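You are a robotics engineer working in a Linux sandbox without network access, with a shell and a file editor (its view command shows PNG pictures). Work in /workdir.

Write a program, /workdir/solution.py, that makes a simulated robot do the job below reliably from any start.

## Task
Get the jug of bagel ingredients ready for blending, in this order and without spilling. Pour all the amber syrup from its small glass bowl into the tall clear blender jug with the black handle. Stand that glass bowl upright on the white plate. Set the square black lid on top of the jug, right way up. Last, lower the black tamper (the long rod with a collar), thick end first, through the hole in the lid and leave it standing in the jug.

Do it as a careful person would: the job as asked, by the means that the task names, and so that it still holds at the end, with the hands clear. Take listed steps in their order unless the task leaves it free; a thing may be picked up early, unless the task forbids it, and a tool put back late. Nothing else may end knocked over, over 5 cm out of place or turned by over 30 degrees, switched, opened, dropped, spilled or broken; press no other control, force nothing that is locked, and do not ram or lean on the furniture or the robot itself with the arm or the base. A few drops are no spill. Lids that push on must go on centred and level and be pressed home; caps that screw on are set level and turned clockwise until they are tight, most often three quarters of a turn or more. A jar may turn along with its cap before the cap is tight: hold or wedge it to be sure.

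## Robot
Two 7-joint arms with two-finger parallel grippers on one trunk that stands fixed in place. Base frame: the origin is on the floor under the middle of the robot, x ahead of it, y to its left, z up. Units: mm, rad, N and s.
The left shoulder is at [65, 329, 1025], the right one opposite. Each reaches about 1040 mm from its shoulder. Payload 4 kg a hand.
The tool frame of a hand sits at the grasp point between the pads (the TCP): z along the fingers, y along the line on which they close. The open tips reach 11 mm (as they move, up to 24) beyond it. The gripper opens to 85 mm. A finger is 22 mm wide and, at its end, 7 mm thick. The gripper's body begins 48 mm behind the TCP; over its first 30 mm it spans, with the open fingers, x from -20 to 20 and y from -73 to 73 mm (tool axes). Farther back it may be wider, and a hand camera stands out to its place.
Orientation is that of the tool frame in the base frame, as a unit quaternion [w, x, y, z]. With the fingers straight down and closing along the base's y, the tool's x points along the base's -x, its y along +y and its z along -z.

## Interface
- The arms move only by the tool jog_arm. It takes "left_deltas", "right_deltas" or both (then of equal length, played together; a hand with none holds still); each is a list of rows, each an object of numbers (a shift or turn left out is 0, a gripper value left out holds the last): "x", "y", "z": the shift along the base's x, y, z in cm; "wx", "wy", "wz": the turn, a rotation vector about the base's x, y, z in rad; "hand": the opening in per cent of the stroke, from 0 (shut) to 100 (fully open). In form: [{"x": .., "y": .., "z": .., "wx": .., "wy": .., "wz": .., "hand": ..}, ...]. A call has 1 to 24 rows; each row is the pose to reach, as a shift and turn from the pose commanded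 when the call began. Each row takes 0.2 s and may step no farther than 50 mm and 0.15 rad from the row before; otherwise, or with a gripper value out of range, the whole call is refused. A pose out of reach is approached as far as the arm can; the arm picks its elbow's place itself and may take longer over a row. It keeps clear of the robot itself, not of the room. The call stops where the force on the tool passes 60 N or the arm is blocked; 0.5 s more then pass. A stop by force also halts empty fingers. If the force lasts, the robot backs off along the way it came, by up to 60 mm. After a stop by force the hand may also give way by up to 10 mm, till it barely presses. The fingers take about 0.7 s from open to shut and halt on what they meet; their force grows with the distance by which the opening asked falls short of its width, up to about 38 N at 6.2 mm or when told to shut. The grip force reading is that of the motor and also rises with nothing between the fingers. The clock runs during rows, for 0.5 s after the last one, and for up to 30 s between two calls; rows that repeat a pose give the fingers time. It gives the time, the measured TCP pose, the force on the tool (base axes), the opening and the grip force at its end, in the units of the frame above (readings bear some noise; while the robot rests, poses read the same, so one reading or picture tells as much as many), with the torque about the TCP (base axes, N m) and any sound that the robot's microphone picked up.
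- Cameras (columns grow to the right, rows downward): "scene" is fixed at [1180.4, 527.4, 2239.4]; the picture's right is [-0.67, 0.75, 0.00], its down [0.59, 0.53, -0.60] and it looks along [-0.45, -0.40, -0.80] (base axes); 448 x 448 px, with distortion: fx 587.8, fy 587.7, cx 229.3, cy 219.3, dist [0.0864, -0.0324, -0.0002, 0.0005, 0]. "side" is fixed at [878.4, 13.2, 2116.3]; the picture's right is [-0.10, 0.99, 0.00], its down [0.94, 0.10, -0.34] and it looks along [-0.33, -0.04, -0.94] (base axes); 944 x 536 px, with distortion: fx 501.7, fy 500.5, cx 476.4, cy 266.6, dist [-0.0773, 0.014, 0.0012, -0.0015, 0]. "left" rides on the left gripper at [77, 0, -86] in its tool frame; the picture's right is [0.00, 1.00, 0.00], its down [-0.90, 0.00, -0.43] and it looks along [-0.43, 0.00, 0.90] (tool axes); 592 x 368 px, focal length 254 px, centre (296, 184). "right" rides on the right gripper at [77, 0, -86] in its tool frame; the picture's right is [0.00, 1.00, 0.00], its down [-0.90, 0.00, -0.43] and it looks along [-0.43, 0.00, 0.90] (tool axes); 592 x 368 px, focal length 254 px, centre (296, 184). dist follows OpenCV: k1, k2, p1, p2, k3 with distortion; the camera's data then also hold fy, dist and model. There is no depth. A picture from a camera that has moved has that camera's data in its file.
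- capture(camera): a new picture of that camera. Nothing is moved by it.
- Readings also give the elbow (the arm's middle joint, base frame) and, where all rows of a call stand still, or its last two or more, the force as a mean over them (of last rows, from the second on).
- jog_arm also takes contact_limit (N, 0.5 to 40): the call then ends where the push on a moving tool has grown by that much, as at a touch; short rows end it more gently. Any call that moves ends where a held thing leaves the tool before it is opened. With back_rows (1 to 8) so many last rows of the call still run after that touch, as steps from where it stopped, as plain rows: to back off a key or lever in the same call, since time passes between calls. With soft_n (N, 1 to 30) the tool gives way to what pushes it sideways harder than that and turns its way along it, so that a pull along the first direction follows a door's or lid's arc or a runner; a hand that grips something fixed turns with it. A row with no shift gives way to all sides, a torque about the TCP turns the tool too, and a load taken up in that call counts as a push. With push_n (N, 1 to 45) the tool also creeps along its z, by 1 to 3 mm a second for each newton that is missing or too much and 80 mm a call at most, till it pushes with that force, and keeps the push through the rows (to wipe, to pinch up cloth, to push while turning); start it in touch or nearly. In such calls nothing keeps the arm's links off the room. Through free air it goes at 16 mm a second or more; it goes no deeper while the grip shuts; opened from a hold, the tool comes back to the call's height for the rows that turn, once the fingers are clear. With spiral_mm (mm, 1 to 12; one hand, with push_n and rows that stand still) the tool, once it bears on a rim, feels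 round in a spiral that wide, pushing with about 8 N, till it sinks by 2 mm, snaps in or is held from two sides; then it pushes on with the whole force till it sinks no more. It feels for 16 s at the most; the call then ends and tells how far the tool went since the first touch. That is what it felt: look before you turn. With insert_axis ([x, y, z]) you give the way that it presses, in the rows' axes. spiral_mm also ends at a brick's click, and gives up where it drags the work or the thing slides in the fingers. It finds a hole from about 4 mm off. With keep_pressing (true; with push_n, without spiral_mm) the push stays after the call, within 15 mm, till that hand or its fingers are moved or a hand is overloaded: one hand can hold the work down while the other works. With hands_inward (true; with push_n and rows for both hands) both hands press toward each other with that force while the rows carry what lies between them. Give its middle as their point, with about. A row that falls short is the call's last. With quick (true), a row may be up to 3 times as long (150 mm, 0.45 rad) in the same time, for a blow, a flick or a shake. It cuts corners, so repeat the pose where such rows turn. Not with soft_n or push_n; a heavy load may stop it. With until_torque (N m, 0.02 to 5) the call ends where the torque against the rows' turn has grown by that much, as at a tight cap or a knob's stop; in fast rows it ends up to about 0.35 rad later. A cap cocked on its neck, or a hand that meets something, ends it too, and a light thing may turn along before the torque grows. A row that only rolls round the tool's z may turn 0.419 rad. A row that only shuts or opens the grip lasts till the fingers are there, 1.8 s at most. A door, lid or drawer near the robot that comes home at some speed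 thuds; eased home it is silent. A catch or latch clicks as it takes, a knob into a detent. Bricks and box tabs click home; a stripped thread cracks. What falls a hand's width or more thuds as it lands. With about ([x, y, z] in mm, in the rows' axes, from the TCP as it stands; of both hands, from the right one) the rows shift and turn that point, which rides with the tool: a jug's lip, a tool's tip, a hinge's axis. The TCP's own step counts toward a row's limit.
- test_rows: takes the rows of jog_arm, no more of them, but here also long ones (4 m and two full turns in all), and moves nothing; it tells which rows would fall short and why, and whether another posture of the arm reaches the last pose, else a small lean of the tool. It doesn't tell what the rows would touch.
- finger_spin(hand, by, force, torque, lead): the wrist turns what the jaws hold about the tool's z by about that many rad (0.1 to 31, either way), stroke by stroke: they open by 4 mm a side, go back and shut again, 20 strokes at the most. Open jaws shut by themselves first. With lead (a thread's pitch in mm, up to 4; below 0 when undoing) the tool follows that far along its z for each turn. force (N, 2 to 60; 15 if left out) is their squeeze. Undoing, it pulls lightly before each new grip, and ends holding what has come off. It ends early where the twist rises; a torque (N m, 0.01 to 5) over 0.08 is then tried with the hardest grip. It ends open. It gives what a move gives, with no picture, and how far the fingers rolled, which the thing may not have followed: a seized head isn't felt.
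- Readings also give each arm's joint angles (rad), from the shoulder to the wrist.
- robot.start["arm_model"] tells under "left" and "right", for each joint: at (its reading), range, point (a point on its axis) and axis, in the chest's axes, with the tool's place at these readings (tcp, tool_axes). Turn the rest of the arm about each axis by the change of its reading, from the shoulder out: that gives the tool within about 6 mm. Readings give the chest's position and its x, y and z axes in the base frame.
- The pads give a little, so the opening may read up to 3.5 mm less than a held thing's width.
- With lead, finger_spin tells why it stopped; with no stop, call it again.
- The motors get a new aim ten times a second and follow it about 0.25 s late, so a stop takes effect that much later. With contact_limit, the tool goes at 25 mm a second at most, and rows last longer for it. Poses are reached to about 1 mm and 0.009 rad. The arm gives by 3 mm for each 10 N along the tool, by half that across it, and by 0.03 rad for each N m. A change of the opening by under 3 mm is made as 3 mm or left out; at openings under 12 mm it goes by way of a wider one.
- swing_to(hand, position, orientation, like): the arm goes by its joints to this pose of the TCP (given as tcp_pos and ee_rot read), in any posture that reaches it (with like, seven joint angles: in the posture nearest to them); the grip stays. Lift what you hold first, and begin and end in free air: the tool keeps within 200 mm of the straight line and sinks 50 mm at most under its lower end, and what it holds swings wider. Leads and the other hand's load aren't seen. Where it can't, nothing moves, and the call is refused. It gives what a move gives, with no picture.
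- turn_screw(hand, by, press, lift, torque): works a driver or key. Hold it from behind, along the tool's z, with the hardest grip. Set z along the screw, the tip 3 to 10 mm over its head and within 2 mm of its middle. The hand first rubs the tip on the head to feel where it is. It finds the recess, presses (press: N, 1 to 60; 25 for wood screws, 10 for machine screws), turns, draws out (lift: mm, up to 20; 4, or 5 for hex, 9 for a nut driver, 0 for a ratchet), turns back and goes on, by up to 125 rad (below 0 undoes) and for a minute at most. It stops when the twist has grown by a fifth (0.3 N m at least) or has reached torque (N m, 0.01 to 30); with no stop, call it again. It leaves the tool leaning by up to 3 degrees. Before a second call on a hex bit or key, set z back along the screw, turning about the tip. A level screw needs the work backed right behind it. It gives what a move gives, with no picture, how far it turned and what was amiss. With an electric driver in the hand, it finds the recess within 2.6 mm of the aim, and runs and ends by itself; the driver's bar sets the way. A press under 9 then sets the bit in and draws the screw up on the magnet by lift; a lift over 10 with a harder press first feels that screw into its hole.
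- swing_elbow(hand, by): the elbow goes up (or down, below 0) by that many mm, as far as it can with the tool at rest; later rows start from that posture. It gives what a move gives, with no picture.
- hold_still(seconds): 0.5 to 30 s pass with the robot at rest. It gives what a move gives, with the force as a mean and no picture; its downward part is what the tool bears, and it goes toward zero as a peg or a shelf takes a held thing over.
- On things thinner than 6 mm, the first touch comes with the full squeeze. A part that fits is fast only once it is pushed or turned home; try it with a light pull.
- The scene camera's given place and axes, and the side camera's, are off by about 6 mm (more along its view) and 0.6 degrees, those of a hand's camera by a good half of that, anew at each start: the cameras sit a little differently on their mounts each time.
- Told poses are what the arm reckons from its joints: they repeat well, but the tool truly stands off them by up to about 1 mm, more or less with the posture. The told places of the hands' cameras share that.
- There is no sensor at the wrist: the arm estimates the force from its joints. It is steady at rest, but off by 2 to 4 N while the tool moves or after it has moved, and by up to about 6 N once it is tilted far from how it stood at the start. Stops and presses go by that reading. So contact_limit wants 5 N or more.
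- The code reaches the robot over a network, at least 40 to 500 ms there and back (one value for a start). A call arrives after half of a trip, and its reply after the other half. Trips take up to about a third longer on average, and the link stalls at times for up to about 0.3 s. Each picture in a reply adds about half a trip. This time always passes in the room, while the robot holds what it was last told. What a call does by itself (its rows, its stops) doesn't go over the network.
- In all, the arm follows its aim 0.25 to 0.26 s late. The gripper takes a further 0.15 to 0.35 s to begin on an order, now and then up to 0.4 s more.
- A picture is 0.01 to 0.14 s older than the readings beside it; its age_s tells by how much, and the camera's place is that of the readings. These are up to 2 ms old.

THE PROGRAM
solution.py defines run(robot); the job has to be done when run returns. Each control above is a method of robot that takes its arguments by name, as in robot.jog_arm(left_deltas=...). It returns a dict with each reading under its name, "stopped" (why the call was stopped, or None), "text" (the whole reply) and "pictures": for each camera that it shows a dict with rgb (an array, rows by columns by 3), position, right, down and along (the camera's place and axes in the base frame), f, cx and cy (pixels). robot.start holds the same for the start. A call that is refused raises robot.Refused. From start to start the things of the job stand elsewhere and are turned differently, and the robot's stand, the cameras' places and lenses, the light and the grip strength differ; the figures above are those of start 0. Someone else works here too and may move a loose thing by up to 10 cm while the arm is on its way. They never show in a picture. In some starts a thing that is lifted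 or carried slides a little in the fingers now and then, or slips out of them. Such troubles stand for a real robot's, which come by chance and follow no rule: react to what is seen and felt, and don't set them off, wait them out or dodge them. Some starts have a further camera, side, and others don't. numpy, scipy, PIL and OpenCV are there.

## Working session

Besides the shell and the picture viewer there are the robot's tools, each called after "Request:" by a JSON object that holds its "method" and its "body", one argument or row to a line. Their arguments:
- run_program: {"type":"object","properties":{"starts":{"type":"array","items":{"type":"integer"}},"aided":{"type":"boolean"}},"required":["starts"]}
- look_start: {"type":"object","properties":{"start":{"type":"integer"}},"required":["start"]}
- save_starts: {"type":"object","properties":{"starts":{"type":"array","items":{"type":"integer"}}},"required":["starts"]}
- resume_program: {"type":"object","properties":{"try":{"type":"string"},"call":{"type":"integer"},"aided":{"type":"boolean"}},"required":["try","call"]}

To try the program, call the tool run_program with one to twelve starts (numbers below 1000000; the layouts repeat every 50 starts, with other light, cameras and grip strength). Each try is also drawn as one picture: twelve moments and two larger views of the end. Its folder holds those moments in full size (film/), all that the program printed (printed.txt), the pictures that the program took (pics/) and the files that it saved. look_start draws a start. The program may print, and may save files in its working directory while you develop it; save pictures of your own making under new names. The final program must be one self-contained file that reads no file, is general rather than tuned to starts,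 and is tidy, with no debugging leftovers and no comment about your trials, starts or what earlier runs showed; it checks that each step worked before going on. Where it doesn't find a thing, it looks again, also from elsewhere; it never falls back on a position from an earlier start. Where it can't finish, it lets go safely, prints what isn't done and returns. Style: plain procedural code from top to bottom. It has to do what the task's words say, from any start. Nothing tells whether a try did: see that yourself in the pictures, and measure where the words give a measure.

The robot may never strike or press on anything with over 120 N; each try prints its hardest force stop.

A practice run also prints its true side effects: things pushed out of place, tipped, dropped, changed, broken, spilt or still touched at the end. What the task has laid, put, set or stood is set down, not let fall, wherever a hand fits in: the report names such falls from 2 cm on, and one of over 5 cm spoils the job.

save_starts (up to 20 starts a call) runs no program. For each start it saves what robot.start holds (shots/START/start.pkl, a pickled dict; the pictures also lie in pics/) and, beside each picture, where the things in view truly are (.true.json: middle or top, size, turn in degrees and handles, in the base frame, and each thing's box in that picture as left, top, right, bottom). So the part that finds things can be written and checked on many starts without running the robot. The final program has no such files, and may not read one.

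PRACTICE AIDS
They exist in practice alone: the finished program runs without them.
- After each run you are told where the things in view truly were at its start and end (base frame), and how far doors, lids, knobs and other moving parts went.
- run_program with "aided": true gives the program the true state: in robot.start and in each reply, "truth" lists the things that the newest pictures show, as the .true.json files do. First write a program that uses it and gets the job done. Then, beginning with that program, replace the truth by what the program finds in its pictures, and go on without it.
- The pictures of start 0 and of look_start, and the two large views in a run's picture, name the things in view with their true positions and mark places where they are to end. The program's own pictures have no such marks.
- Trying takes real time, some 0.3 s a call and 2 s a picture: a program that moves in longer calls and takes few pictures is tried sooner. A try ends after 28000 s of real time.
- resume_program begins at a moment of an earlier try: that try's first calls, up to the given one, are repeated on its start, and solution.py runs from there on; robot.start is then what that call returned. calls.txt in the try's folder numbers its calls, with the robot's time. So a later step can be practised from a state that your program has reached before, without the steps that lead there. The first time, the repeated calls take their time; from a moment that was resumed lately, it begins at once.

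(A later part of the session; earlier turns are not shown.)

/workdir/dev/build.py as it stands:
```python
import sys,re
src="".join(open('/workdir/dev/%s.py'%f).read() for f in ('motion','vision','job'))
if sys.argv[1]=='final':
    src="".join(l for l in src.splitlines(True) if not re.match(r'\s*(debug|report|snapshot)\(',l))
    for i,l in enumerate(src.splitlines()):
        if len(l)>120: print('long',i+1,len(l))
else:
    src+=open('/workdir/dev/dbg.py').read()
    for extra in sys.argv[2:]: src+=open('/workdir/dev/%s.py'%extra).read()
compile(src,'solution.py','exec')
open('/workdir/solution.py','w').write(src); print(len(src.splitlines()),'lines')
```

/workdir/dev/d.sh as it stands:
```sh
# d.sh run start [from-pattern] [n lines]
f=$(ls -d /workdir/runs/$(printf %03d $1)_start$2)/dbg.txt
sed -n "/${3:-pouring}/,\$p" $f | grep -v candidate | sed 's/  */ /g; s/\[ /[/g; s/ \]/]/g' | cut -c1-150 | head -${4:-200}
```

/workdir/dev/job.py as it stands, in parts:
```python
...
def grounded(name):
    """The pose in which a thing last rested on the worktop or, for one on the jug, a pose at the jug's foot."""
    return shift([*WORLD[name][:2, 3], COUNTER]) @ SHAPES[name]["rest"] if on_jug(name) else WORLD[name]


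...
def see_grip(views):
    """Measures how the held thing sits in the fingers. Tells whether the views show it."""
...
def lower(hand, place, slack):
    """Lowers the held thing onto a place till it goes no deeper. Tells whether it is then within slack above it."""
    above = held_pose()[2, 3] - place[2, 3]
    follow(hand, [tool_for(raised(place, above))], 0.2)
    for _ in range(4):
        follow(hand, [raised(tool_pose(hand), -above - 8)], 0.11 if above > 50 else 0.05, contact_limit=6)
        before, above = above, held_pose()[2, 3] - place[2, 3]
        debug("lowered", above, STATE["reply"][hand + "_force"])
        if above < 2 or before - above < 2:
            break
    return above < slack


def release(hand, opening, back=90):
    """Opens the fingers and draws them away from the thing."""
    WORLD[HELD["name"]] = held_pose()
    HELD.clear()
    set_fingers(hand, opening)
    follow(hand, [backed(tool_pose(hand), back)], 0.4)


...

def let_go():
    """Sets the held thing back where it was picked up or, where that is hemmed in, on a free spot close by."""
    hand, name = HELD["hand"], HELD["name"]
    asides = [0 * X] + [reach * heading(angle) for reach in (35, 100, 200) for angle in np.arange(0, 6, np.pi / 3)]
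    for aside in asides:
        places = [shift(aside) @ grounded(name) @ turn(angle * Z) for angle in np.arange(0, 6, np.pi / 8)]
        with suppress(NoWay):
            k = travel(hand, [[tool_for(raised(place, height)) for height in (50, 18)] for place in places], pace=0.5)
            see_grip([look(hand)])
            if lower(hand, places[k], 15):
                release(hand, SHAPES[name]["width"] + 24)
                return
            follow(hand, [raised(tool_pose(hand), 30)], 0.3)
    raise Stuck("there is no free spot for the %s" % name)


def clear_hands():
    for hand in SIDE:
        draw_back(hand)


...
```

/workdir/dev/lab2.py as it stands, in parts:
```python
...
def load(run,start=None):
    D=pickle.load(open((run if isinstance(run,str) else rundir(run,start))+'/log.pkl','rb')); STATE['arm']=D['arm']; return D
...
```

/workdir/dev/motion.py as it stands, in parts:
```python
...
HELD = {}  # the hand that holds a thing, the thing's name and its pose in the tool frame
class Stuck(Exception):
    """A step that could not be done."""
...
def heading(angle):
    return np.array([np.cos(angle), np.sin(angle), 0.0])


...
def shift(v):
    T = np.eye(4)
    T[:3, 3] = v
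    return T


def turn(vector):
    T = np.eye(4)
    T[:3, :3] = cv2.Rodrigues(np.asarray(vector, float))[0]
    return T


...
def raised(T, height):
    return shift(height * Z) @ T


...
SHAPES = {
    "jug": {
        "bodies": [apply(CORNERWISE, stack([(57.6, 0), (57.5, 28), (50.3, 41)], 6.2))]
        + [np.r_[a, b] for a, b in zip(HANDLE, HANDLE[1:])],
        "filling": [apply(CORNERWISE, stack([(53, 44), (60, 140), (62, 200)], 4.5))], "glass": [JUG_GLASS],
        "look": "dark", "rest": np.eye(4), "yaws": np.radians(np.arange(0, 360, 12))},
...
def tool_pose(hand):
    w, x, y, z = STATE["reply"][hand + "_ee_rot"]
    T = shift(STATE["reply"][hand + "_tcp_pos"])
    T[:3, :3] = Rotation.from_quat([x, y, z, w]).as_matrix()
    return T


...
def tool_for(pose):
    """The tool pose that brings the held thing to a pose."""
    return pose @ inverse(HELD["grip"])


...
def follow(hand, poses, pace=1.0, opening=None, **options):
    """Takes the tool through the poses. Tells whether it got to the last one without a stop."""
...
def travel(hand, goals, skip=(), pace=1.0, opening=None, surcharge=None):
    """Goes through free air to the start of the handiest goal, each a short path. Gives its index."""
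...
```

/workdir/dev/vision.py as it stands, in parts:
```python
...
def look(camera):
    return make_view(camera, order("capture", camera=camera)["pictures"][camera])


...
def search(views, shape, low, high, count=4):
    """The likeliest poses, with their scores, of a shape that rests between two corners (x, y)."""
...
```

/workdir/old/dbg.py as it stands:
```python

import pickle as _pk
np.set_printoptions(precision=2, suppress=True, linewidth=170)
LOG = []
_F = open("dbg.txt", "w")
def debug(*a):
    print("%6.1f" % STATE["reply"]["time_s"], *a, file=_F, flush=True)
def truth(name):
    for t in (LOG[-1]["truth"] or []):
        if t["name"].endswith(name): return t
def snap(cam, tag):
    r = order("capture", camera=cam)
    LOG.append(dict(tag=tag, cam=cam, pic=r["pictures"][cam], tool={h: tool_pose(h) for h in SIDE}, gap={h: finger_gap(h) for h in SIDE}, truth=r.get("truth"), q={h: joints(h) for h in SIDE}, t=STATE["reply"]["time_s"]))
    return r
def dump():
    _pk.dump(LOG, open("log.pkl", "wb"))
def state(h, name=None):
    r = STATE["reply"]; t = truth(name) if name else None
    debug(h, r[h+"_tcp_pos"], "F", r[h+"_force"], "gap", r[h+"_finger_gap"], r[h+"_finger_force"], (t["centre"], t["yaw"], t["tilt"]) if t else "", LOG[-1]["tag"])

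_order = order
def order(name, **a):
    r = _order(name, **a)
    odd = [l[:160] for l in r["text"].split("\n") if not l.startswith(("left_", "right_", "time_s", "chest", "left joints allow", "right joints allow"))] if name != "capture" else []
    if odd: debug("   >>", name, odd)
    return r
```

Request:
{"method": "run_program", "body": {
  "starts": [0,2,3,4],
  "aided": true
}}

```text
start 0: the program ran to its end; ended at 118 s after 43 calls; force stops 0; side effects: none; picture: runs/022_start0/film.png
truly, at the start (base frame, mm): glass syrup bowl middle [618.0, 162.0, 935.0], turned 173.0 degrees; blender jug middle [601.0, -29.0, 1055.0], turned 143.0 degrees; side plate middle [830.0, 170.0, 920.0], turned -90.0 degrees; blender lid middle [675.0, -261.0, 942.0], turned -91.0 degrees; blender tamper middle [805.0, -207.0, 944.0], turned -142.0 degrees
truly, at the end (base frame, mm): glass syrup bowl middle [620.0, 161.0, 935.0], turned 148.0 degrees; blender jug middle [601.0, -29.0, 1055.0], turned 143.0 degrees; side plate middle [830.0, 170.0, 920.0], turned -90.0 degrees; blender lid middle [675.0, -261.0, 942.0], turned -91.0 degrees; blender tamper middle [805.0, -207.0, 944.0], turned -142.0 degrees; pink ring mould middle [900.0, 444.0, 923.0], turned -90.0 degrees
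truly, parts that move: baking unit top drawer slides from 0 (shut) to 380 (open) mm: 0 at the start, 0 to 0 on the way, 0 at the end
Not done: pouring the syrup, standing the bowl on the plate, setting the lid on the jug, lowering the tamper through the lid, drawing the hands well back (injected).

start 2: the program ran to its end; ended at 218 s after 83 calls; force stops 0; side effects: none; picture: runs/022_start2/film.png
truly, at the start (base frame, mm): glass syrup bowl middle [607.0, 295.0, 935.0], turned 151.0 degrees; blender jug middle [581.0, -22.0, 1055.0], turned -170.0 degrees; side plate middle [830.0, 170.0, 920.0], turned -90.0 degrees; blender lid middle [587.0, -289.0, 942.0], turned 62.0 degrees; blender tamper middle [805.0, -207.0, 944.0], turned -142.0 degrees
truly, at the end (base frame, mm): glass syrup bowl middle [831.0, 168.0, 941.0], turned 137.0 degrees; blender jug middle [581.0, -22.0, 1055.0], turned -170.0 degrees; side plate middle [830.0, 170.0, 920.0], turned -90.0 degrees; blender lid middle [588.0, -291.0, 942.0], turned -51.0 degrees; blender tamper middle [805.0, -207.0, 944.0], turned -142.0 degrees; bowl cupboard drawer middle [709.0, -375.0, 734.0], slid to 0.0 (shut 0.0, open 380.0)
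truly, parts that move: baking unit top drawer slides from 0 (shut) to 380 (open) mm: 0 at the start, 0 to 0 on the way, 0 at the end; kitchen scale tare button slides from 0 (shut) to 2 (open) mm: -0 at the start, -0 to -0 on the way, -0 at the end; bowl cupboard drawer slides from 0 (shut) to 380 (open) mm: 0 at the start, 0 to 0 on the way, 0 at the end
Not done: setting the lid on the jug, lowering the tamper through the lid, drawing the hands well back (injected).

start 3: the program ran to its end; ended at 212 s after 77 calls; force stops 0; side effects: blender lid on the floor; blender lid was dropped, not set down; picture: runs/022_start3/film.png
truly, at the start (base frame, mm): glass syrup bowl middle [651.0, 424.0, 935.0], turned -120.0 degrees; blender jug middle [609.0, -27.0, 1055.0], turned 173.0 degrees; side plate middle [830.0, 170.0, 920.0], turned -90.0 degrees; blender lid middle [585.0, -334.0, 942.0], turned 163.0 degrees; blender tamper middle [805.0, -207.0, 944.0], turned -142.0 degrees
truly, at the end (base frame, mm): glass syrup bowl middle [831.0, 169.0, 941.0], turned -117.0 degrees; blender jug middle [609.0, -28.0, 1055.0], turned 173.0 degrees; side plate middle [830.0, 170.0, 920.0], turned -90.0 degrees; blender lid middle [262.0, 284.0, 32.0], turned 144.0 degrees; blender tamper middle [805.0, -207.0, 944.0], turned -142.0 degrees
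truly, parts that move: baking unit top drawer slides from 0 (shut) to 380 (open) mm: 0 at the start, 0 to 0 on the way, 0 at the end; kitchen scale tare button slides from 0 (shut) to 2 (open) mm: -0 at the start, -0 to -0 on the way, -0 at the end
Not done: setting the lid on the jug, lowering the tamper through the lid, drawing the hands well back (injected).

start 4: the program ran to its end; ended at 229 s after 104 calls; force stops 0; side effects: none; picture: runs/022_start4/film.png
truly, at the start (base frame, mm): glass syrup bowl middle [635.0, 231.0, 935.0], turned 126.0 degrees; blender jug middle [588.0, 14.0, 1055.0], turned 90.0 degrees; side plate middle [830.0, 270.0, 920.0], turned -90.0 degrees; blender lid middle [606.0, -288.0, 942.0], turned 112.0 degrees; blender tamper middle [805.0, -107.0, 944.0], turned -142.0 degrees
truly, at the end (base frame, mm): glass syrup bowl middle [834.0, 270.0, 941.0], turned 169.0 degrees; blender jug middle [588.0, 14.0, 1055.0], turned 90.0 degrees; side plate middle [830.0, 270.0, 920.0], turned -90.0 degrees; blender lid middle [571.0, 35.0, 1212.0], turned 180.0 degrees; blender tamper middle [849.0, -134.0, 945.0], turned -157.0 degrees; egg middle [970.0, -292.0, 936.0], turned 167.0 degrees; egg bowl middle [985.0, -290.0, 935.0], turned -90.0 degrees; kitchen scale middle [860.0, -470.0, 919.0], turned -90.0 degrees; bowl cupboard drawer middle [709.0, -275.0, 734.0], slid to 0.0 (shut 0.0, open 380.0); egg middle [1017.0, -292.0, 936.0], turned 167.0 degrees; kitchen scale tare button middle [774.0, -525.0, 929.0], slid to -0.0 (shut 0.0, open 2.0); lid middle [1010.0, -115.0, 1004.0], turned -90.0 degrees; seed mix jar middle [1010.0, -115.0, 959.0], turned -90.0 degrees; coconut oil jar middle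 [1010.0, 0.0, 971.0], turned -90.0 degrees; lid middle [1010.0, 0.0, 1029.0], turned -90.0 degrees; glass weighing bowl middle [1140.0, -385.0, 929.0], turned -90.0 degrees
truly, parts that move: kitchen scale tare button slides from 0 (shut) to 2 (open) mm: -0 at the start, -0 to -0 on the way, -0 at the end; baking unit top drawer slides from 0 (shut) to 380 (open) mm: 0 at the start, 0 to 0 on the way, 0 at the end; bowl cupboard drawer slides from 0 (shut) to 380 (open) mm: 0 at the start, 0 to 0 on the way, 0 at the end
Not done: lowering the tamper through the lid, drawing the hands well back (injected).
```

```bash
cd /workdir && bash dev/d.sh 22 3 "setting the lid" 70; cat runs/022_start3/printed.txt
```

```text
 147.2 #49 == setting the lid on the jug
 147.2 #49 travel left 6 2.3 8 8 [545.36 210.32 1268.12]
 151.0 #50 travel right 10 12.4 6 12 [511.7 -356.59 1061.79]
 156.9 #52 lid [584. -334. 942.] 0.98 [20] e[-0.5 -0.4 0.] t0/0 y0.1
 159.3 #54 lid [585. -334. 942.] 0.97 [21] e[-0.3 -0.4 0.] t0/0 y0.1
 166.3 #57 gripped lid 27.5 26.2
 168.5 #59 lid [587. -335. 1000.] 1.00 [22] e[0.6 -1.6 -1.2] t0/0 y0.4
 168.5 #60 jug [608. -27. 1055.] 0.94 [23] e[-0.9 -0.2 -0.5] t0/0 y-0.0
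 168.5 #60 travel right 3 7.4 1 4 [579.71 -85.81 1289.23]
 175.4 #63 lid [588. -42. 1259.] 0.96 [24, 25] e[-0.2 -1.4 -0.3] t0/0 y0.5
 175.4 #63 jug [608. -27. 1055.] 0.94 [24, 25] e[-0.8 -0.3 -0.5] t0/0 y0.1
 175.4 #63 off [-0.69 0.24 42.71] [0.09 -0.08 0.46]
 178.9 #66 lid [588. -42. 1239.] 0.95 [26, 27] e[0.4 -0.3 -0.5] t0/1 y0.5
 178.9 #66 jug [608. -27. 1055.] 0.91 [26, 27] e[-0.9 -0.1 -0.5] t0/0 y0.0
 178.9 #66 off [-0.07 0.21 22.54] [0.01 0.06 -0.52]
 184.5 #68 >> jog_arm ['stopped in row 13 (rig: the force on the tool changed by as much as']
 186.0 #69 short right stopped in row 13 [6.14 -0.53 -6.03]
 186.0 #69 lowered 1.46 [2.6, -1.6, -0.6]
 187.6 #70 travel right 15 133.7 0 16 [570.52 -82.1 1021.76]
 187.6 #70 travel right 14 134.0 0 16 [591.58 -71.64 1021.76]
 187.6 #70 travel right 15 134.5 0 16 [588.02 -51.79 1021.76]
 187.6 #70 travel right 14 134.1 0 16 [539.08 -41.33 1021.76]
 187.6 #70 travel right 14 133.2 0 16 [521.58 -71.64 1021.76]
 187.6 #70 travel right 0 129.0 0 16 [569.91 -116.74 1021.76]
 187.6 #70 travel right 0 129.8 0 16 [604.91 -116.74 1021.76]
 187.6 #70 travel right 0 134.6 0 16 [687.41 -86.43 1021.76]
 187.6 #70 travel right 2 134.6 0 16 [669.67 11.51 1021.76]
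 187.6 #70 travel right 2 134.8 0 16 [569.67 11.51 1021.76]
 187.6 #70 travel right 13 128.7 0 16 [447.7 -56.64 1021.76]
 187.6 #70 travel right 15 125.3 0 16 [520.52 -168.71 1021.76]
 187.6 #70 travel right 0 124.7 0 16 [637.41 -173.04 1021.76]
 187.6 #70 travel right 1 128.8 0 16 [804.67 -83.97 1021.76]
 187.6 #70 travel right 1 134.6 0 16 [704.67 89.23 1021.76]
 187.6 #70 travel right 0 124.9 0 16 [487.41 86.77 1021.76]
 187.6 #70 travel right 2 13.3 8 16 [419.67 -75.09 1021.76]
 202.2 #73 lid [390. -43. 992.] 0.87 [28] e[0.4 -0.7 0.] t0/1 y0.3
 207.4 #75 lowered -8.21 [-1.4, -1.5, 0.4]
 209.7 #76 TRUE MOVE lid [389.0, -41.0, 933.0] [160.0, 274.0, 125.0] -139.0 98
 209.7 #76 >> jog_arm ['heard: thud, thud']
 212.1 #77 TRUE MOVE lid [160.0, 274.0, 125.0] [262.0, 284.0, 32.0] 144.0 180
 212.1 #77 >> jog_arm ['heard: thud']
 212.1 #77 end, cpu 33
Not done: setting the lid on the jug, lowering the tamper through the lid, drawing the hands well back (injected).
```

View /workdir/runs/022_start3/film.png

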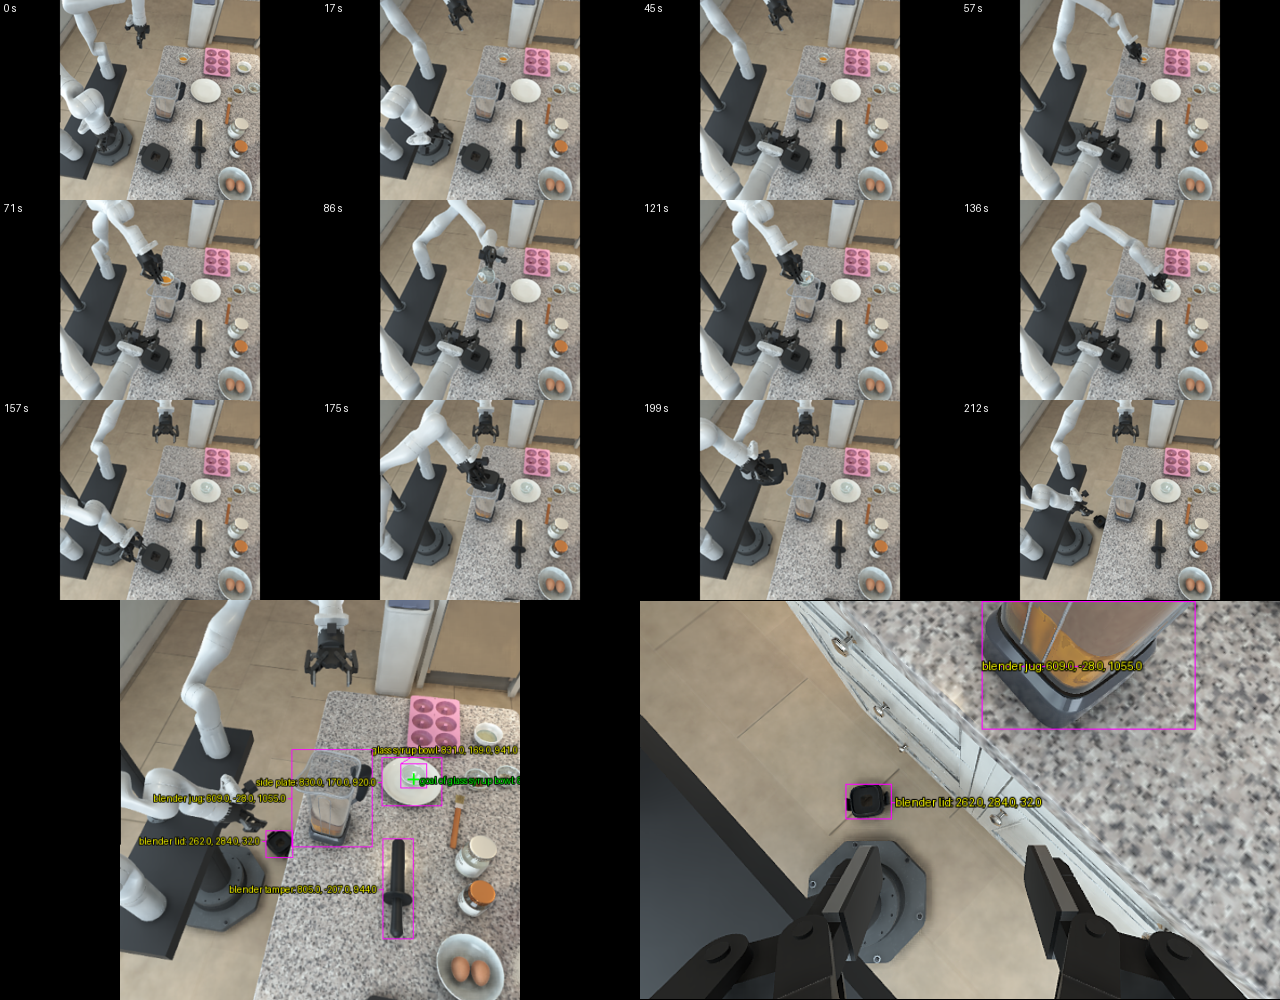

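```bash
cd /workdir && python - <<'E'
import glob,re,numpy as np
r={}
for f in glob.glob('runs/01[7-9]_start*/dbg.txt')+glob.glob('runs/02[0-2]_start*/dbg.txt'):
    step=None; L=open(f).read().splitlines()
    for i,l in enumerate(L):
        if '==' in l: step=l.split('==')[1].split()[0]
        if ' lowered ' in l and not any('lowered' in x for x in L[i+1:i+4]):
            r.setdefault(step,[]).append((float(l.split('lowered')[1].split()[0]),'stopped' in L[i-1],f[5:16]))
for k,v in r.items():
    v.sort(); print(k,len(v),v[:4],v[-3:],sum(not x[1] for x in v))
E
python - <<'E'
import json,glob,numpy as np
for n in ('glass syrup bowl','blender jug','side plate','blender lid','blender tamper'):
    v=np.array([t['centre'][:2] for f in glob.glob('/workdir/shots/*/pics/*scene.true.json') for t in json.load(open(f))['things'] if t['name']==n]); print(n,v.min(0),v.max(0))
E
```

```text
standing 48 [(-3.23, False, '021_start64'), (-2.66, True, '018_start11'), (-1.94, False, '019_start32'), (-1.86, False, '019_start22')] [(3.06, True, '020_start33'), (3.41, True, '017_start6/'), (3.48, True, '021_start60')] 3
setting 62 [(-8.21, False, '022_start3/'), (-2.55, True, '020_start39'), (-2.45, True, '021_start61'), (-1.71, True, '019_start22')] [(17.54, True, '021_start57'), (17.66, True, '021_start57'), (41.04, True, '021_start62')] 1
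lowering 45 [(-5.15, False, '020_start34'), (-3.07, True, '019_start26'), (-2.66, False, '019_start32'), (-1.15, True, '018_start11')] [(4.31, True, '019_start22'), (4.72, True, '020_start39'), (6.31, True, '019_start21')] 2
pouring 1 [(1.23, True, '022_start0/')] [(1.23, True, '022_start0/')] 0
glass syrup bowl [467.  60.] [728. 424.]
blender jug [ 518. -141.] [625.  90.]
side plate [730.  70.] [880. 320.]
blender lid [ 454. -458.] [ 691. -199.]
blender tamper [ 705. -307.] [855. -57.]
```

```bash
cd /workdir && for x in 021_start64 019_start32 019_start22 020_start34; do echo $x; grep -B3 -A1 "lowered -[1-9]" runs/$x/dbg.txt | cut -c1-150; done; grep -h "jog_arm" runs/019_start32/calls.txt | head -3 | cut -c1-300
```

```text
021_start64
 127.9 #42 plate [780. 218. 920.] 1.00 [17] e[ 0.1 -2.1  0. ] t0/0
 130.2 #44 bowl [781. 218. 975.] 0.72 [18] e[ 0.9 -0.3 -2.5] t0/1
 130.2 #44 plate [782. 219. 920.] 0.93 [18] e[ 2.  -1.3  0. ] t0/0
 136.5 #47 lowered -3.23 [0.0, -2.0, 3.2]
 141.3 #50 bowl [783. 218. 942.] 0.96 [19] e[ 1.  -0.5  1. ] t0/0
019_start32
 113.3 #38 plate [879. 217. 920.] 0.78 [17] e[-1.1 -3.   0. ] t0/0
 116.7 #40 bowl [878. 217. 977.] 0.95 [18] e[-0.6 -1.6 -1.6] t1/0
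 116.7 #40 plate [881. 218. 920.] 0.79 [18] e[ 1.  -1.8  0. ] t0/0
 123.0 #43 lowered -1.94 [-2.4, -0.4, 4.5]
 127.8 #46 bowl [880. 217. 942.] 0.80 [19] e[-1.8 -2.3  1. ] t0/0
--
 209.6 #95 lid [ 613.   46. 1217.] 0.93 [39, 40] e[-0.6 -1.6  0.7] t1/1 y0.8
 209.6 #95 off [ 0.26 -0.7  12.24] [-0.16 -0.3   0.  ]
 222.7 #98    TRUE MOVE lid [614.0, 48.0, 1216.0] [613.0, 47.0, 1212.0] 6.0 3
 222.7 #98 lowered -2.66 [-0.8, 0.4, 3.2]
 227.7 #102 tamper [ 615.   48. 1200.] 0.92 [41, 42] e[-0.3 -1.1 -0.8] t3/3
019_start22
 106.5 #38 plate [830. 168. 920.] 0.80 [17] e[ 0.  -1.6  0. ] t0/0
 109.1 #40 bowl [831. 169. 976.] 0.95 [18] e[-0.  0. -1.] t2/2
 109.1 #40 plate [830. 169. 920.] 0.94 [18] e[ 0.3 -1.4  0. ] t0/0
 114.7 #43 lowered -1.86 [-1.9, -0.1, 3.8]
 119.3 #46 bowl [830. 168. 942.] 0.79 [19] e[-1.2 -0.9  1. ] t0/0
--
 151.3 #68 off [-1.05 -0.51 23.45] [0.38 0.45 0.57]
 156.4 #70    >> jog_arm ['stopped in row 16 (rig: the force on the tool changed by as much as']
 157.6 #71 short right stopped in row 16  [ 2.97 -1.75 -5.55]
 157.6 #71 lowered -1.71 [-1.2, 2.9, -0.1]
 161.6 #75 lid [ 575.  -81. 1210.] 0.87 [30, 31] e[ 0.1  0.2 -1.7] t1/3 y1.1
020_start34
 294.2 #124 lid [ 563. -120. 1217.] 0.90 [45, 46] e[-0.2 -1.9 -1. ] t1/2 y-1.1
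 294.2 #124 off [ 0.01  1.   12.2 ] [0.49 0.01 0.6 ]
 308.1 #127    TRUE MOVE lid [563.0, -118.0, 1218.0] [563.0, -119.0, 1211.0] 37.0 3
 308.1 #127 lowered -5.15 [0.6, -1.1, 5.4]
 313.3 #131 tamper [ 563. -118. 1200.] 0.88 [47, 48] e[-1.1 -2.1 -0.7] t2/3
1 3.8 s jog_arm
3 7.8 s jog_arm
5 10.3 s jog_arm
```

```bash
cd /workdir && tail -12 runs/022_start4/dbg.txt | cut -c1-150; tail -8 runs/022_start2/dbg.txt | cut -c1-150; python - <<'E'
p='/workdir/dev/job.py'; s=open(p).read()
s=s.replace('''Tells whether it is then within slack above it."""''','''Tells whether it is then within slack of it."""''')
s=s.replace("    return above < slack\n","    return abs(above) < slack\n")
a=s.index('def let_go():'); b=s.index('def clear_hands():')
s=s[:a]+'''def let_go():
    """Sets the held thing back where it was picked up or, where that is hemmed in, on a free spot close by."""
    hand, name = HELD["hand"], HELD["name"]
    asides = [0 * X] + [reach * heading(angle) for reach in (35, 100, 200) for angle in np.linspace(-1.57, 1.57, 5)]
    for aside in asides:
        places = [shift(aside) @ grounded(name) @ turn(angle * Z) for angle in np.arange(0, 6, np.pi / 8)]
        with suppress(NoWay):
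            k = travel(hand, [[tool_for(raised(place, height)) for height in (50, 18)] for place in places], pace=0.5)
            see_grip([look(hand)])
            if lower(hand, places[k], 6.5):
                release(hand, SHAPES[name]["width"] + 24)
                return
            follow(hand, [raised(tool_pose(hand), 40)], 0.3)
    raise Stuck("there is no free spot for the %s" % name)


'''+s[b:]
open(p,'w').write(s)
E
python dev/build.py dev x5
```

```text
 203.0 #95 travel right 3 122.7 0 16 [ 823.26 -153.53 1003.27]
 203.0 #95 travel right 4 123.7 0 16 [ 788.43 -153.56 1003.03]
 203.0 #95 travel right 4 122.0 0 16 [ 770.93 -183.87 1003.03]
 203.0 #95 travel right 2 123.3 0 16 [ 788.19 -214.12 1003.55]
 203.0 #95 travel right 3 15.5 1 16 [ 823.26 -214.16 1003.27]
 216.2 #98 tamper [ 825. -138.  993.] 1.00 [39] e[ 1.9 -0.  -0.6] t83/83
 224.0 #101    >> jog_arm ['stopped in row 14 (rig: the force on the tool changed by as much as']
 225.2 #102 short right stopped in row 14  [-0.54 -6.75 -3.2 ]
 225.2 #102 lowered 1.69 [-1.5, 0.6, 3.1]
 226.9 #103    TRUE MOVE tamper [820.0, -137.0, 944.0] [838.0, -135.0, 945.0] -126.0 83
 229.1 #104    TRUE MOVE tamper [838.0, -135.0, 945.0] [849.0, -134.0, 945.0] -157.0 83
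 229.1 #104 end, cpu 31
 194.3 #74 jug [ 580.  -22. 1054.] 0.94 [28, 29] e[-0.5 -0.2 -0.5] t0/0 y-0.3
 194.3 #74 off [-0.16 -0.38 22.05] [-0.64  0.07 -0.28]
 194.3 #74 travel right 11 9.4 8 16 [ 551.29 -313.47 1024.86]
 203.4 #77 lid [ 587. -289.  992.] 0.96 [30] e[-0.6 -0.4 -0.3] t0/1 y0.1
 212.3 #80    >> jog_arm ['stopped in row 15 (rig: the force on the tool changed by as much as']
 213.7 #81 short right stopped in row 15  [ 5.44  0.46 -5.08]
 213.7 #81 lowered -0.42 [-0.8, 1.5, 0.5]
 218.1 #83 end, cpu 27
1458 lines
```

Request:
{"method": "run_program", "body": {
  "starts": [3],
  "aided": true
}}

```text
start 3: the program ran to its end; ended at 224 s after 85 calls; force stops 0; side effects: none; picture: runs/023_start3/film.png
truly, at the start (base frame, mm): glass syrup bowl middle [651.0, 424.0, 935.0], turned -120.0 degrees; blender jug middle [609.0, -27.0, 1055.0], turned 173.0 degrees; side plate middle [830.0, 170.0, 920.0], turned -90.0 degrees; blender lid middle [585.0, -334.0, 942.0], turned 163.0 degrees; blender tamper middle [805.0, -207.0, 944.0], turned -142.0 degrees
truly, at the end (base frame, mm): glass syrup bowl middle [832.0, 169.0, 941.0], turned -119.0 degrees; blender jug middle [609.0, -28.0, 1055.0], turned 173.0 degrees; side plate middle [830.0, 170.0, 920.0], turned -90.0 degrees; blender lid middle [590.0, -240.0, 942.0], turned 180.0 degrees; blender tamper middle [805.0, -207.0, 944.0], turned -142.0 degrees; kitchen scale tare button middle [774.0, -625.0, 929.0], slid to -0.0 (shut 0.0, open 2.0); kitchen scale middle [860.0, -570.0, 919.0], turned -90.0 degrees
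truly, parts that move: baking unit top drawer slides from 0 (shut) to 380 (open) mm: 0 at the start, 0 to 0 on the way, 0 at the end; kitchen scale tare button slides from 0 (shut) to 2 (open) mm: -0 at the start, -0 to -0 on the way, -0 at the end
Not done: setting the lid on the jug, lowering the tamper through the lid, drawing the hands well back (injected).
```

```bash
cd /workdir && python dev/build.py final && python -m pyflakes solution.py 2>&1 | head; python - <<'E'
import ast,re,collections
src=open('/workdir/solution.py').read(); t=ast.parse(src)
names=[n.name for n in t.body if isinstance(n,(ast.FunctionDef,ast.ClassDef))]+[x.id for n in t.body if isinstance(n,ast.Assign) for tt in n.targets for x in ast.walk(tt) if isinstance(x,ast.Name)]
for n in names:
    if len(re.findall(r'\b%s\b'%n,src))<2: print('unused',n)
print([k for k,v in collections.Counter(names).items() if v>1])
for f in [n for n in ast.walk(t) if isinstance(n,ast.FunctionDef)]:
    st={x.id for x in ast.walk(f) if isinstance(x,ast.Name) and isinstance(x.ctx,ast.Store)}|{a.arg for a in f.args.args}
    ld={x.id for x in ast.walk(f) if isinstance(x,ast.Name) and isinstance(x.ctx,ast.Load)}
    if st-ld-{'_'}: print(f.name,'unused local',st-ld-{'_'})
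    sh=st&set(names)
    if sh: print(f.name,'shadows',sh)
E
grep -n -i "truth\|debug\|trial\|snapshot\|start [0-9]" solution.py
```

```text
1362 lines
python3.13: No module named pyflakes
[]
sweep shadows {'run'}
ways_between shadows {'lower'}
next_rows shadows {'run'}
outline shadows {'run'}
edge_offsets shadows {'around'}
lift_clear shadows {'ball'}
```

```bash
cd /workdir && python - <<'E'
import re
def ren(path,func,old,new):
    s=open(path).read(); a=s.index('def %s('%func); m=re.search(r'\n\n\n',s[a:]); b=a+m.start() if m else len(s)
    body=s[a:b]; head,rest=body.split('\n',1)
    doc=''
    if rest.lstrip().startswith('"""'):
        e=rest.index('"""',rest.index('"""')+3)+3; doc,rest=rest[:e],rest[e:]
    rest=re.sub(r'\b%s\b'%old,new,rest)
    open(path,'w').write(s[:a]+head+'\n'+doc+rest+s[b:])
ren('dev/motion.py','sweep','run','gone')
ren('dev/motion.py','next_rows','run','gone')
ren('dev/motion.py','ways_between','lower','low_end')
ren('dev/vision.py','outline','run','gone')
ren('dev/vision.py','edge_offsets','around','close')
ren('dev/job.py','lift_clear','ball','part')
E
python dev/build.py final; python dev/build.py dev
```

```text
1362 lines
1432 lines
```

Request:
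{"method": "run_program", "body": {
  "starts": [50,51,52,53,54,55,56,59,65,66,67,68]
}}

```text
start 50: the program ran to its end; ended at 272 s after 114 calls; force stops 0; side effects: none; picture: runs/024_start50/film.png
truly, at the start (base frame, mm): glass syrup bowl middle [618.0, 162.0, 935.0], turned 173.0 degrees; blender jug middle [601.0, -29.0, 1055.0], turned 143.0 degrees; side plate middle [830.0, 170.0, 920.0], turned -90.0 degrees; blender lid middle [675.0, -261.0, 942.0], turned -91.0 degrees; blender tamper middle [805.0, -207.0, 944.0], turned -142.0 degrees
truly, at the end (base frame, mm): glass syrup bowl middle [832.0, 172.0, 941.0], turned -145.0 degrees; blender jug middle [601.0, -29.0, 1055.0], turned 143.0 degrees; side plate middle [830.0, 170.0, 920.0], turned -90.0 degrees; blender lid middle [575.0, -29.0, 1211.0], turned -128.0 degrees; blender tamper middle [574.0, -33.0, 1201.0], turned -15.0 degrees
truly, parts that move: baking unit top drawer slides from 0 (shut) to 380 (open) mm: 0 at the start, 0 to 0 on the way, 0 at the end; kitchen scale tare button slides from 0 (shut) to 2 (open) mm: -0 at the start, -0 to -0 on the way, -0 at the end
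Done.

start 51: the program ran to its end; ended at 265 s after 116 calls; force stops 0; side effects: none; picture: runs/024_start51/film.png
truly, at the start (base frame, mm): glass syrup bowl middle [728.0, 382.0, 935.0], turned 35.0 degrees; blender jug middle [569.0, -37.0, 1055.0], turned -97.0 degrees; side plate middle [830.0, 170.0, 920.0], turned -90.0 degrees; blender lid middle [598.0, -366.0, 942.0], turned -53.0 degrees; blender tamper middle [805.0, -207.0, 944.0], turned -142.0 degrees
truly, at the end (base frame, mm): glass syrup bowl middle [832.0, 171.0, 941.0], turned 38.0 degrees; blender jug middle [570.0, -37.0, 1055.0], turned -96.0 degrees; side plate middle [830.0, 170.0, 920.0], turned -90.0 degrees; blender lid middle [584.0, -60.0, 1212.0], turned -7.0 degrees; blender tamper middle [585.0, -61.0, 1201.0], turned -35.0 degrees
truly, parts that move: baking unit top drawer slides from 0 (shut) to 380 (open) mm: 0 at the start, 0 to 0 on the way, 0 at the end; kitchen scale tare button slides from 0 (shut) to 2 (open) mm: -0 at the start, -0 to -0 on the way, -0 at the end
Done.

start 52: the program ran to its end; ended at 268 s after 109 calls; force stops 0; side effects: none; picture: runs/024_start52/film.png
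truly, at the start (base frame, mm): glass syrup bowl middle [607.0, 295.0, 935.0], turned 151.0 degrees; blender jug middle [581.0, -22.0, 1055.0], turned -170.0 degrees; side plate middle [830.0, 170.0, 920.0], turned -90.0 degrees; blender lid middle [587.0, -289.0, 942.0], turned 62.0 degrees; blender tamper middle [805.0, -207.0, 944.0], turned -142.0 degrees
truly, at the end (base frame, mm): glass syrup bowl middle [830.0, 166.0, 941.0], turned 136.0 degrees; blender jug middle [581.0, -22.0, 1055.0], turned -170.0 degrees; side plate middle [830.0, 170.0, 920.0], turned -90.0 degrees; blender lid middle [565.0, -46.0, 1211.0], turned 9.0 degrees; blender tamper middle [566.0, -44.0, 1201.0], turned -14.0 degrees
truly, parts that move: baking unit top drawer slides from 0 (shut) to 380 (open) mm: 0 at the start, 0 to 0 on the way, 0 at the end; kitchen scale tare button slides from 0 (shut) to 2 (open) mm: -0 at the start, -0 to -0 on the way, -0 at the end
Done.

start 53: the program ran to its end; ended at 265 s after 110 calls; force stops 0; side effects: none; picture: runs/024_start53/film.png
truly, at the start (base frame, mm): glass syrup bowl middle [651.0, 424.0, 935.0], turned -120.0 degrees; blender jug middle [609.0, -27.0, 1055.0], turned 173.0 degrees; side plate middle [830.0, 170.0, 920.0], turned -90.0 degrees; blender lid middle [585.0, -334.0, 942.0], turned 163.0 degrees; blender tamper middle [805.0, -207.0, 944.0], turned -142.0 degrees
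truly, at the end (base frame, mm): glass syrup bowl middle [831.0, 167.0, 941.0], turned -155.0 degrees; blender jug middle [609.0, -28.0, 1055.0], turned 173.0 degrees; side plate middle [830.0, 170.0, 920.0], turned -90.0 degrees; blender lid middle [591.0, -41.0, 1212.0], turned 172.0 degrees; blender tamper middle [589.0, -43.0, 1201.0], turned -20.0 degrees
truly, parts that move: baking unit top drawer slides from 0 (shut) to 380 (open) mm: 0 at the start, 0 to 0 on the way, 0 at the end; bowl cupboard drawer slides from 0 (shut) to 380 (open) mm: 0 at the start, 0 to 0 on the way, 0 at the end; kitchen scale tare button slides from 0 (shut) to 2 (open) mm: -0 at the start, -0 to -0 on the way, -0 at the end
Done.

start 54: the program ran to its end; ended at 248 s after 113 calls; force stops 0; side effects: none; picture: runs/024_start54/film.png
truly, at the start (base frame, mm): glass syrup bowl middle [635.0, 231.0, 935.0], turned 126.0 degrees; blender jug middle [588.0, 14.0, 1055.0], turned 90.0 degrees; side plate middle [830.0, 270.0, 920.0], turned -90.0 degrees; blender lid middle [606.0, -288.0, 942.0], turned 112.0 degrees; blender tamper middle [805.0, -107.0, 944.0], turned -142.0 degrees
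truly, at the end (base frame, mm): glass syrup bowl middle [832.0, 269.0, 941.0], turned 135.0 degrees; blender jug middle [588.0, 14.0, 1055.0], turned 90.0 degrees; side plate middle [830.0, 270.0, 920.0], turned -90.0 degrees; blender lid middle [571.0, 34.0, 1213.0], turned 179.0 degrees; blender tamper middle [571.0, 30.0, 1202.0], turned -27.0 degrees
truly, parts that move: kitchen scale tare button slides from 0 (shut) to 2 (open) mm: -0 at the start, -0 to -0 on the way, -0 at the end; baking unit top drawer slides from 0 (shut) to 380 (open) mm: 0 at the start, 0 to 0 on the way, 0 at the end
Done.

start 55: the program ran to its end; ended at 246 s after 111 calls; force stops 0; side effects: none; picture: runs/024_start55/film.png
truly, at the start (base frame, mm): glass syrup bowl middle [536.0, 267.0, 935.0], turned -83.0 degrees; blender jug middle [573.0, -111.0, 1055.0], turned 89.0 degrees; side plate middle [830.0, 70.0, 920.0], turned -90.0 degrees; blender lid middle [556.0, -458.0, 942.0], turned -14.0 degrees; blender tamper middle [805.0, -307.0, 944.0], turned -142.0 degrees
truly, at the end (base frame, mm): glass syrup bowl middle [831.0, 66.0, 941.0], turned -88.0 degrees; blender jug middle [573.0, -111.0, 1055.0], turned 89.0 degrees; side plate middle [830.0, 70.0, 920.0], turned -90.0 degrees; blender lid middle [554.0, -96.0, 1212.0], turned -1.0 degrees; blender tamper middle [555.0, -97.0, 1201.0], turned -36.0 degrees
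truly, parts that move: baking unit top drawer slides from 0 (shut) to 380 (open) mm: 0 at the start, 0 to 0 on the way, 0 at the end; kitchen scale tare button slides from 0 (shut) to 2 (open) mm: -0 at the start, -0 to -0 on the way, -0 at the end; bowl cupboard drawer slides from 0 (shut) to 380 (open) mm: 0 at the start, 0 to 0 on the way, 0 at the end
Done.

start 56: the program ran to its end; ended at 240 s after 107 calls; force stops 0; side effects: none; picture: runs/024_start56/film.png
truly, at the start (base frame, mm): glass syrup bowl middle [536.0, 256.0, 935.0], turned 147.0 degrees; blender jug middle [589.0, 90.0, 1055.0], turned 178.0 degrees; side plate middle [780.0, 320.0, 920.0], turned -90.0 degrees; blender lid middle [544.0, -199.0, 942.0], turned 169.0 degrees; blender tamper middle [755.0, -57.0, 944.0], turned -142.0 degrees; kitchen scale tare button middle [724.0, -475.0, 929.0], slid to -0.0 (shut 0.0, open 2.0)
truly, at the end (base frame, mm): glass syrup bowl middle [785.0, 321.0, 941.0], turned -178.0 degrees; blender jug middle [589.0, 90.0, 1055.0], turned 178.0 degrees; side plate middle [780.0, 320.0, 920.0], turned -90.0 degrees; blender lid middle [572.0, 75.0, 1212.0], turned 177.0 degrees; blender tamper middle [568.0, 72.0, 1201.0], turned -5.0 degrees
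truly, parts that move: kitchen scale tare button slides from 0 (shut) to 2 (open) mm: -0 at the start, -0 to -0 on the way, -0 at the end
Done.

start 59: the program ran to its end; ended at 242 s after 109 calls; force stops 0; side effects: none; picture: runs/024_start59/film.png
truly, at the start (base frame, mm): glass syrup bowl middle [553.0, 258.0, 935.0], turned 25.0 degrees; blender jug middle [560.0, -48.0, 1055.0], turned -170.0 degrees; side plate middle [830.0, 170.0, 920.0], turned -90.0 degrees; blender lid middle [585.0, -313.0, 942.0], turned 102.0 degrees; blender tamper middle [805.0, -207.0, 944.0], turned -142.0 degrees
truly, at the end (base frame, mm): glass syrup bowl middle [830.0, 169.0, 941.0], turned 45.0 degrees; blender jug middle [560.0, -48.0, 1055.0], turned -170.0 degrees; side plate middle [830.0, 170.0, 920.0], turned -90.0 degrees; blender lid middle [544.0, -72.0, 1212.0], turned 10.0 degrees; blender tamper middle [545.0, -70.0, 1202.0], turned -5.0 degrees
truly, parts that move: baking unit top drawer slides from 0 (shut) to 380 (open) mm: 0 at the start, 0 to 0 on the way, 0 at the end; kitchen scale tare button slides from 0 (shut) to 2 (open) mm: -0 at the start, -0 to -0 on the way, -0 at the end; bowl cupboard drawer slides from 0 (shut) to 380 (open) mm: 0 at the start, 0 to 0 on the way, 0 at the end
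Done.

start 65: the program ran to its end; ended at 238 s after 104 calls; force stops 0; side effects: none; picture: runs/024_start65/film.png
truly, at the start (base frame, mm): glass syrup bowl middle [579.0, 283.0, 935.0], turned -30.0 degrees; blender jug middle [519.0, -1.0, 1055.0], turned -65.0 degrees; side plate middle [780.0, 170.0, 920.0], turned -90.0 degrees; blender lid middle [582.0, -353.0, 942.0], turned -142.0 degrees; blender tamper middle [755.0, -207.0, 944.0], turned -142.0 degrees
truly, at the end (base frame, mm): glass syrup bowl middle [780.0, 168.0, 941.0], turned -25.0 degrees; blender jug middle [519.0, -1.0, 1055.0], turned -64.0 degrees; side plate middle [780.0, 170.0, 920.0], turned -90.0 degrees; blender lid middle [543.0, -7.0, 1212.0], turned -155.0 degrees; blender tamper middle [542.0, -11.0, 1201.0], turned 2.0 degrees
truly, parts that move: kitchen scale tare button slides from 0 (shut) to 2 (open) mm: -0 at the start, -0 to -0 on the way, -0 at the end
Done.

start 66: the program ran to its end; ended at 259 s after 112 calls; force stops 0; side effects: none; picture: runs/024_start66/film.png
truly, at the start (base frame, mm): glass syrup bowl middle [572.0, 400.0, 935.0], turned 145.0 degrees; blender jug middle [544.0, -38.0, 1055.0], turned -14.0 degrees; side plate middle [730.0, 220.0, 920.0], turned -90.0 degrees; blender lid middle [454.0, -288.0, 942.0], turned -123.0 degrees; blender tamper middle [705.0, -157.0, 944.0], turned -142.0 degrees; kitchen scale tare button middle [674.0, -575.0, 929.0], slid to -0.0 (shut 0.0, open 2.0)
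truly, at the end (base frame, mm): glass syrup bowl middle [732.0, 222.0, 941.0], turned -174.0 degrees; blender jug middle [544.0, -40.0, 1055.0], turned -13.0 degrees; side plate middle [730.0, 220.0, 920.0], turned -90.0 degrees; blender lid middle [563.0, -24.0, 1212.0], turned -104.0 degrees; blender tamper middle [564.0, -25.0, 1201.0], turned -13.0 degrees
truly, parts that move: kitchen scale tare button slides from 0 (shut) to 2 (open) mm: -0 at the start, -0 to -0 on the way, -0 at the end; baking unit top drawer slides from 0 (shut) to 380 (open) mm: 0 at the start, 0 to 0 on the way, 0 at the end
Done.

start 67: the program ran to its end; ended at 285 s after 116 calls; force stops 0; side effects: none; picture: runs/024_start67/film.png
truly, at the start (base frame, mm): glass syrup bowl middle [653.0, 185.0, 935.0], turned -156.0 degrees; blender jug middle [592.0, -47.0, 1055.0], turned -168.0 degrees; side plate middle [830.0, 170.0, 920.0], turned -90.0 degrees; blender lid middle [622.0, -345.0, 942.0], turned -79.0 degrees; blender tamper middle [805.0, -207.0, 944.0], turned -142.0 degrees
truly, at the end (base frame, mm): glass syrup bowl middle [833.0, 169.0, 941.0], turned -135.0 degrees; blender jug middle [592.0, -47.0, 1055.0], turned -167.0 degrees; side plate middle [830.0, 170.0, 920.0], turned -90.0 degrees; blender lid middle [578.0, -72.0, 1212.0], turned 12.0 degrees; blender tamper middle [579.0, -71.0, 1201.0], turned -20.0 degrees
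truly, parts that move: baking unit top drawer slides from 0 (shut) to 380 (open) mm: 0 at the start, 0 to 0 on the way, 0 at the end; kitchen scale tare button slides from 0 (shut) to 2 (open) mm: -0 at the start, -0 to -0 on the way, -0 at the end
Done.

start 68: the program ran to its end; ended at 266 s after 112 calls; force stops 0; side effects: none; picture: runs/024_start68/film.png
truly, at the start (base frame, mm): glass syrup bowl middle [532.0, 328.0, 935.0], turned -115.0 degrees; blender jug middle [590.0, 35.0, 1055.0], turned 120.0 degrees; side plate middle [830.0, 270.0, 920.0], turned -90.0 degrees; blender lid middle [626.0, -237.0, 942.0], turned -147.0 degrees; blender tamper middle [805.0, -107.0, 944.0], turned -142.0 degrees
truly, at the end (base frame, mm): glass syrup bowl middle [833.0, 263.0, 941.0], turned -129.0 degrees; blender jug middle [590.0, 35.0, 1055.0], turned 120.0 degrees; side plate middle [830.0, 270.0, 920.0], turned -90.0 degrees; blender lid middle [565.0, 45.0, 1211.0], turned -151.0 degrees; blender tamper middle [565.0, 41.0, 1201.0], turned -27.0 degrees
truly, parts that move: kitchen scale tare button slides from 0 (shut) to 2 (open) mm: -0 at the start, -0 to -0 on the way, -0 at the end; baking unit top drawer slides from 0 (shut) to 380 (open) mm: 0 at the start, 0 to 0 on the way, 0 at the end
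Done.
```

```bash
cd /workdir && python dev/an.py 24; grep -c "" runs/024_start*/calls.txt | tr '\n' ' '; grep -h "syrup left" runs/024_start*/dbg.txt | awk '{print $NF}' | tr '\n' ' '; echo; grep -h "end, cpu" runs/024_start*/dbg.txt | awk '{print $NF}' | tr '\n' ' '
```

```text
024_start50 ju 0.81/0.0 li 0.57/0.0 ta 0.80/0.0 bo 0.88/0.0 pl 1.00/0.0 7.6/27 27.1/27 28.3/27
024_start51 ju 0.86/0.0 li 0.87/0.0 ta 0.77/0.0 bo 0.90/0.0 pl 0.97/0.0 7.9/40 25.9/40 28.3/40
      177.0 #68 off [0.24 3.94 39.18] [0.36 -2.93 -0.59]
024_start52 ju 0.00/0.0 li 0.89/0.0 ta 0.83/0.0 bo 0.82/0.0 pl 0.92/0.0 7.5/35 26.8/33 28.3/36
      61.8 #23 jug [550. -67. 1055.] 0.25 [11]
      61.8 #23 jug [627. -45. 1054.] 0.00 [11]
      61.8 #23 jug [553. 10. 1054.] 0.00 [11]
      71.9 #27 jug [550. -65. 1055.] 0.28 [13]
      71.9 #27 jug [646. -34. 1054.] 0.28 [13]
      71.9 #27 jug [545. -63. 1054.] 0.22 [13]
      76.5 #29 jug [550. -66. 1055.] 0.25 [14]
      76.5 #29 jug [646. -34. 1054.] 0.30 [14]
      76.5 #29 jug [545. -63. 1054.] 0.22 [14]
024_start53 ju 0.75/0.0 li 0.67/0.0 ta 0.75/0.0 bo 0.79/0.0 pl 0.93/0.0 7.6/29 27.6/24 28.8/29
      176.9 #64 off [4.6 0.68 33.05] [-0.35 -5.2 -0.31]
024_start54 ju 0.72/0.0 li 0.92/0.0 ta 0.71/0.0 bo 0.97/0.0 pl 0.99/0.0 7.7/35 26.4/34 28.4/34
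024_start55 ju 0.70/0.0 li 0.75/0.0 ta 0.67/0.0 bo 0.88/0.0 pl 0.78/0.0 7.3/39 26.3/33 28.3/40
      212.0 #93 off [32.94 0.99 42.9] [0.23 -6.92 -0.44]
024_start56 ju 0.73/0.0 li 0.88/0.0 ta 0.76/0.0 bo 0.90/0.0 pl 0.75/0.0 8.1/26 28.1/23 28.4/26
024_start59 ju 0.75/0.0 li 0.00/0.0 ta 0.77/0.0 bo 0.83/0.0 pl 0.97/0.0 7.8/38 26.0/37 28.8/37
      143.5 #52 lid [585. -315. 942.] 0.00 [21]
024_start65 ju 0.83/0.0 li 0.90/0.0 ta 0.83/0.0 bo 0.97/0.0 pl 0.97/0.0 7.6/42 26.0/40 28.8/42
      209.3 #91 off [10.29 8.01 42.9] [1.79 -1.99 0.04]
024_start66 ju 0.80/0.0 li 0.62/0.0 ta 0.77/0.0 bo 0.95/0.0 pl 0.95/0.0 7.1/29 27.6/23 28.8/30
      229.0 #99 off [18.24 -0.79 44.24] [0.02 -3.66 -0.38]
024_start67 ju 0.77/0.0 li 0.91/0.0 ta 0.72/0.0 bo 0.76/0.0 pl 0.88/0.0 7.6/23 27.7/23 28.7/23
      197.6 #70 off [0.22 -5.76 43.53] [-4.9 -1.36 -0.41]
      201.1 #73 off [1.3 4.34 21.17] [4.32 0.16 1.1]
      254.3 #103 off [24.89 -0.24 42.96] [0.08 -4.22 0.16]
024_start68 ju 0.80/0.0 li 0.65/0.0 ta 0.76/0.0 bo 0.93/0.0 pl 0.97/0.0 8.1/44 25.7/43 28.5/44
      177.3 #66 off [3.73 2.32 35.33] [-0.12 -5.07 0.84]
      180.8 #69 off [-1.67 -2.11 25.24] [-0.23 3.22 -0.06]
runs/024_start50/calls.txt:114 runs/024_start51/calls.txt:116 runs/024_start52/calls.txt:109 runs/024_start53/calls.txt:110 runs/024_start54/calls.txt:113 runs/024_start55/calls.txt:111 runs/024_start56/calls.txt:107 runs/024_start59/calls.txt:109 runs/024_start65/calls.txt:104 runs/024_start66/calls.txt:112 runs/024_start67/calls.txt:116 runs/024_start68/calls.txt:112 0.0 0.0 0.0 0.0 0.0 0.0 0.0 0.0 0.0 0.0 0.0 0.0012679549 
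29 31 33 31 30 31 30 33 32 32 31 32 
```

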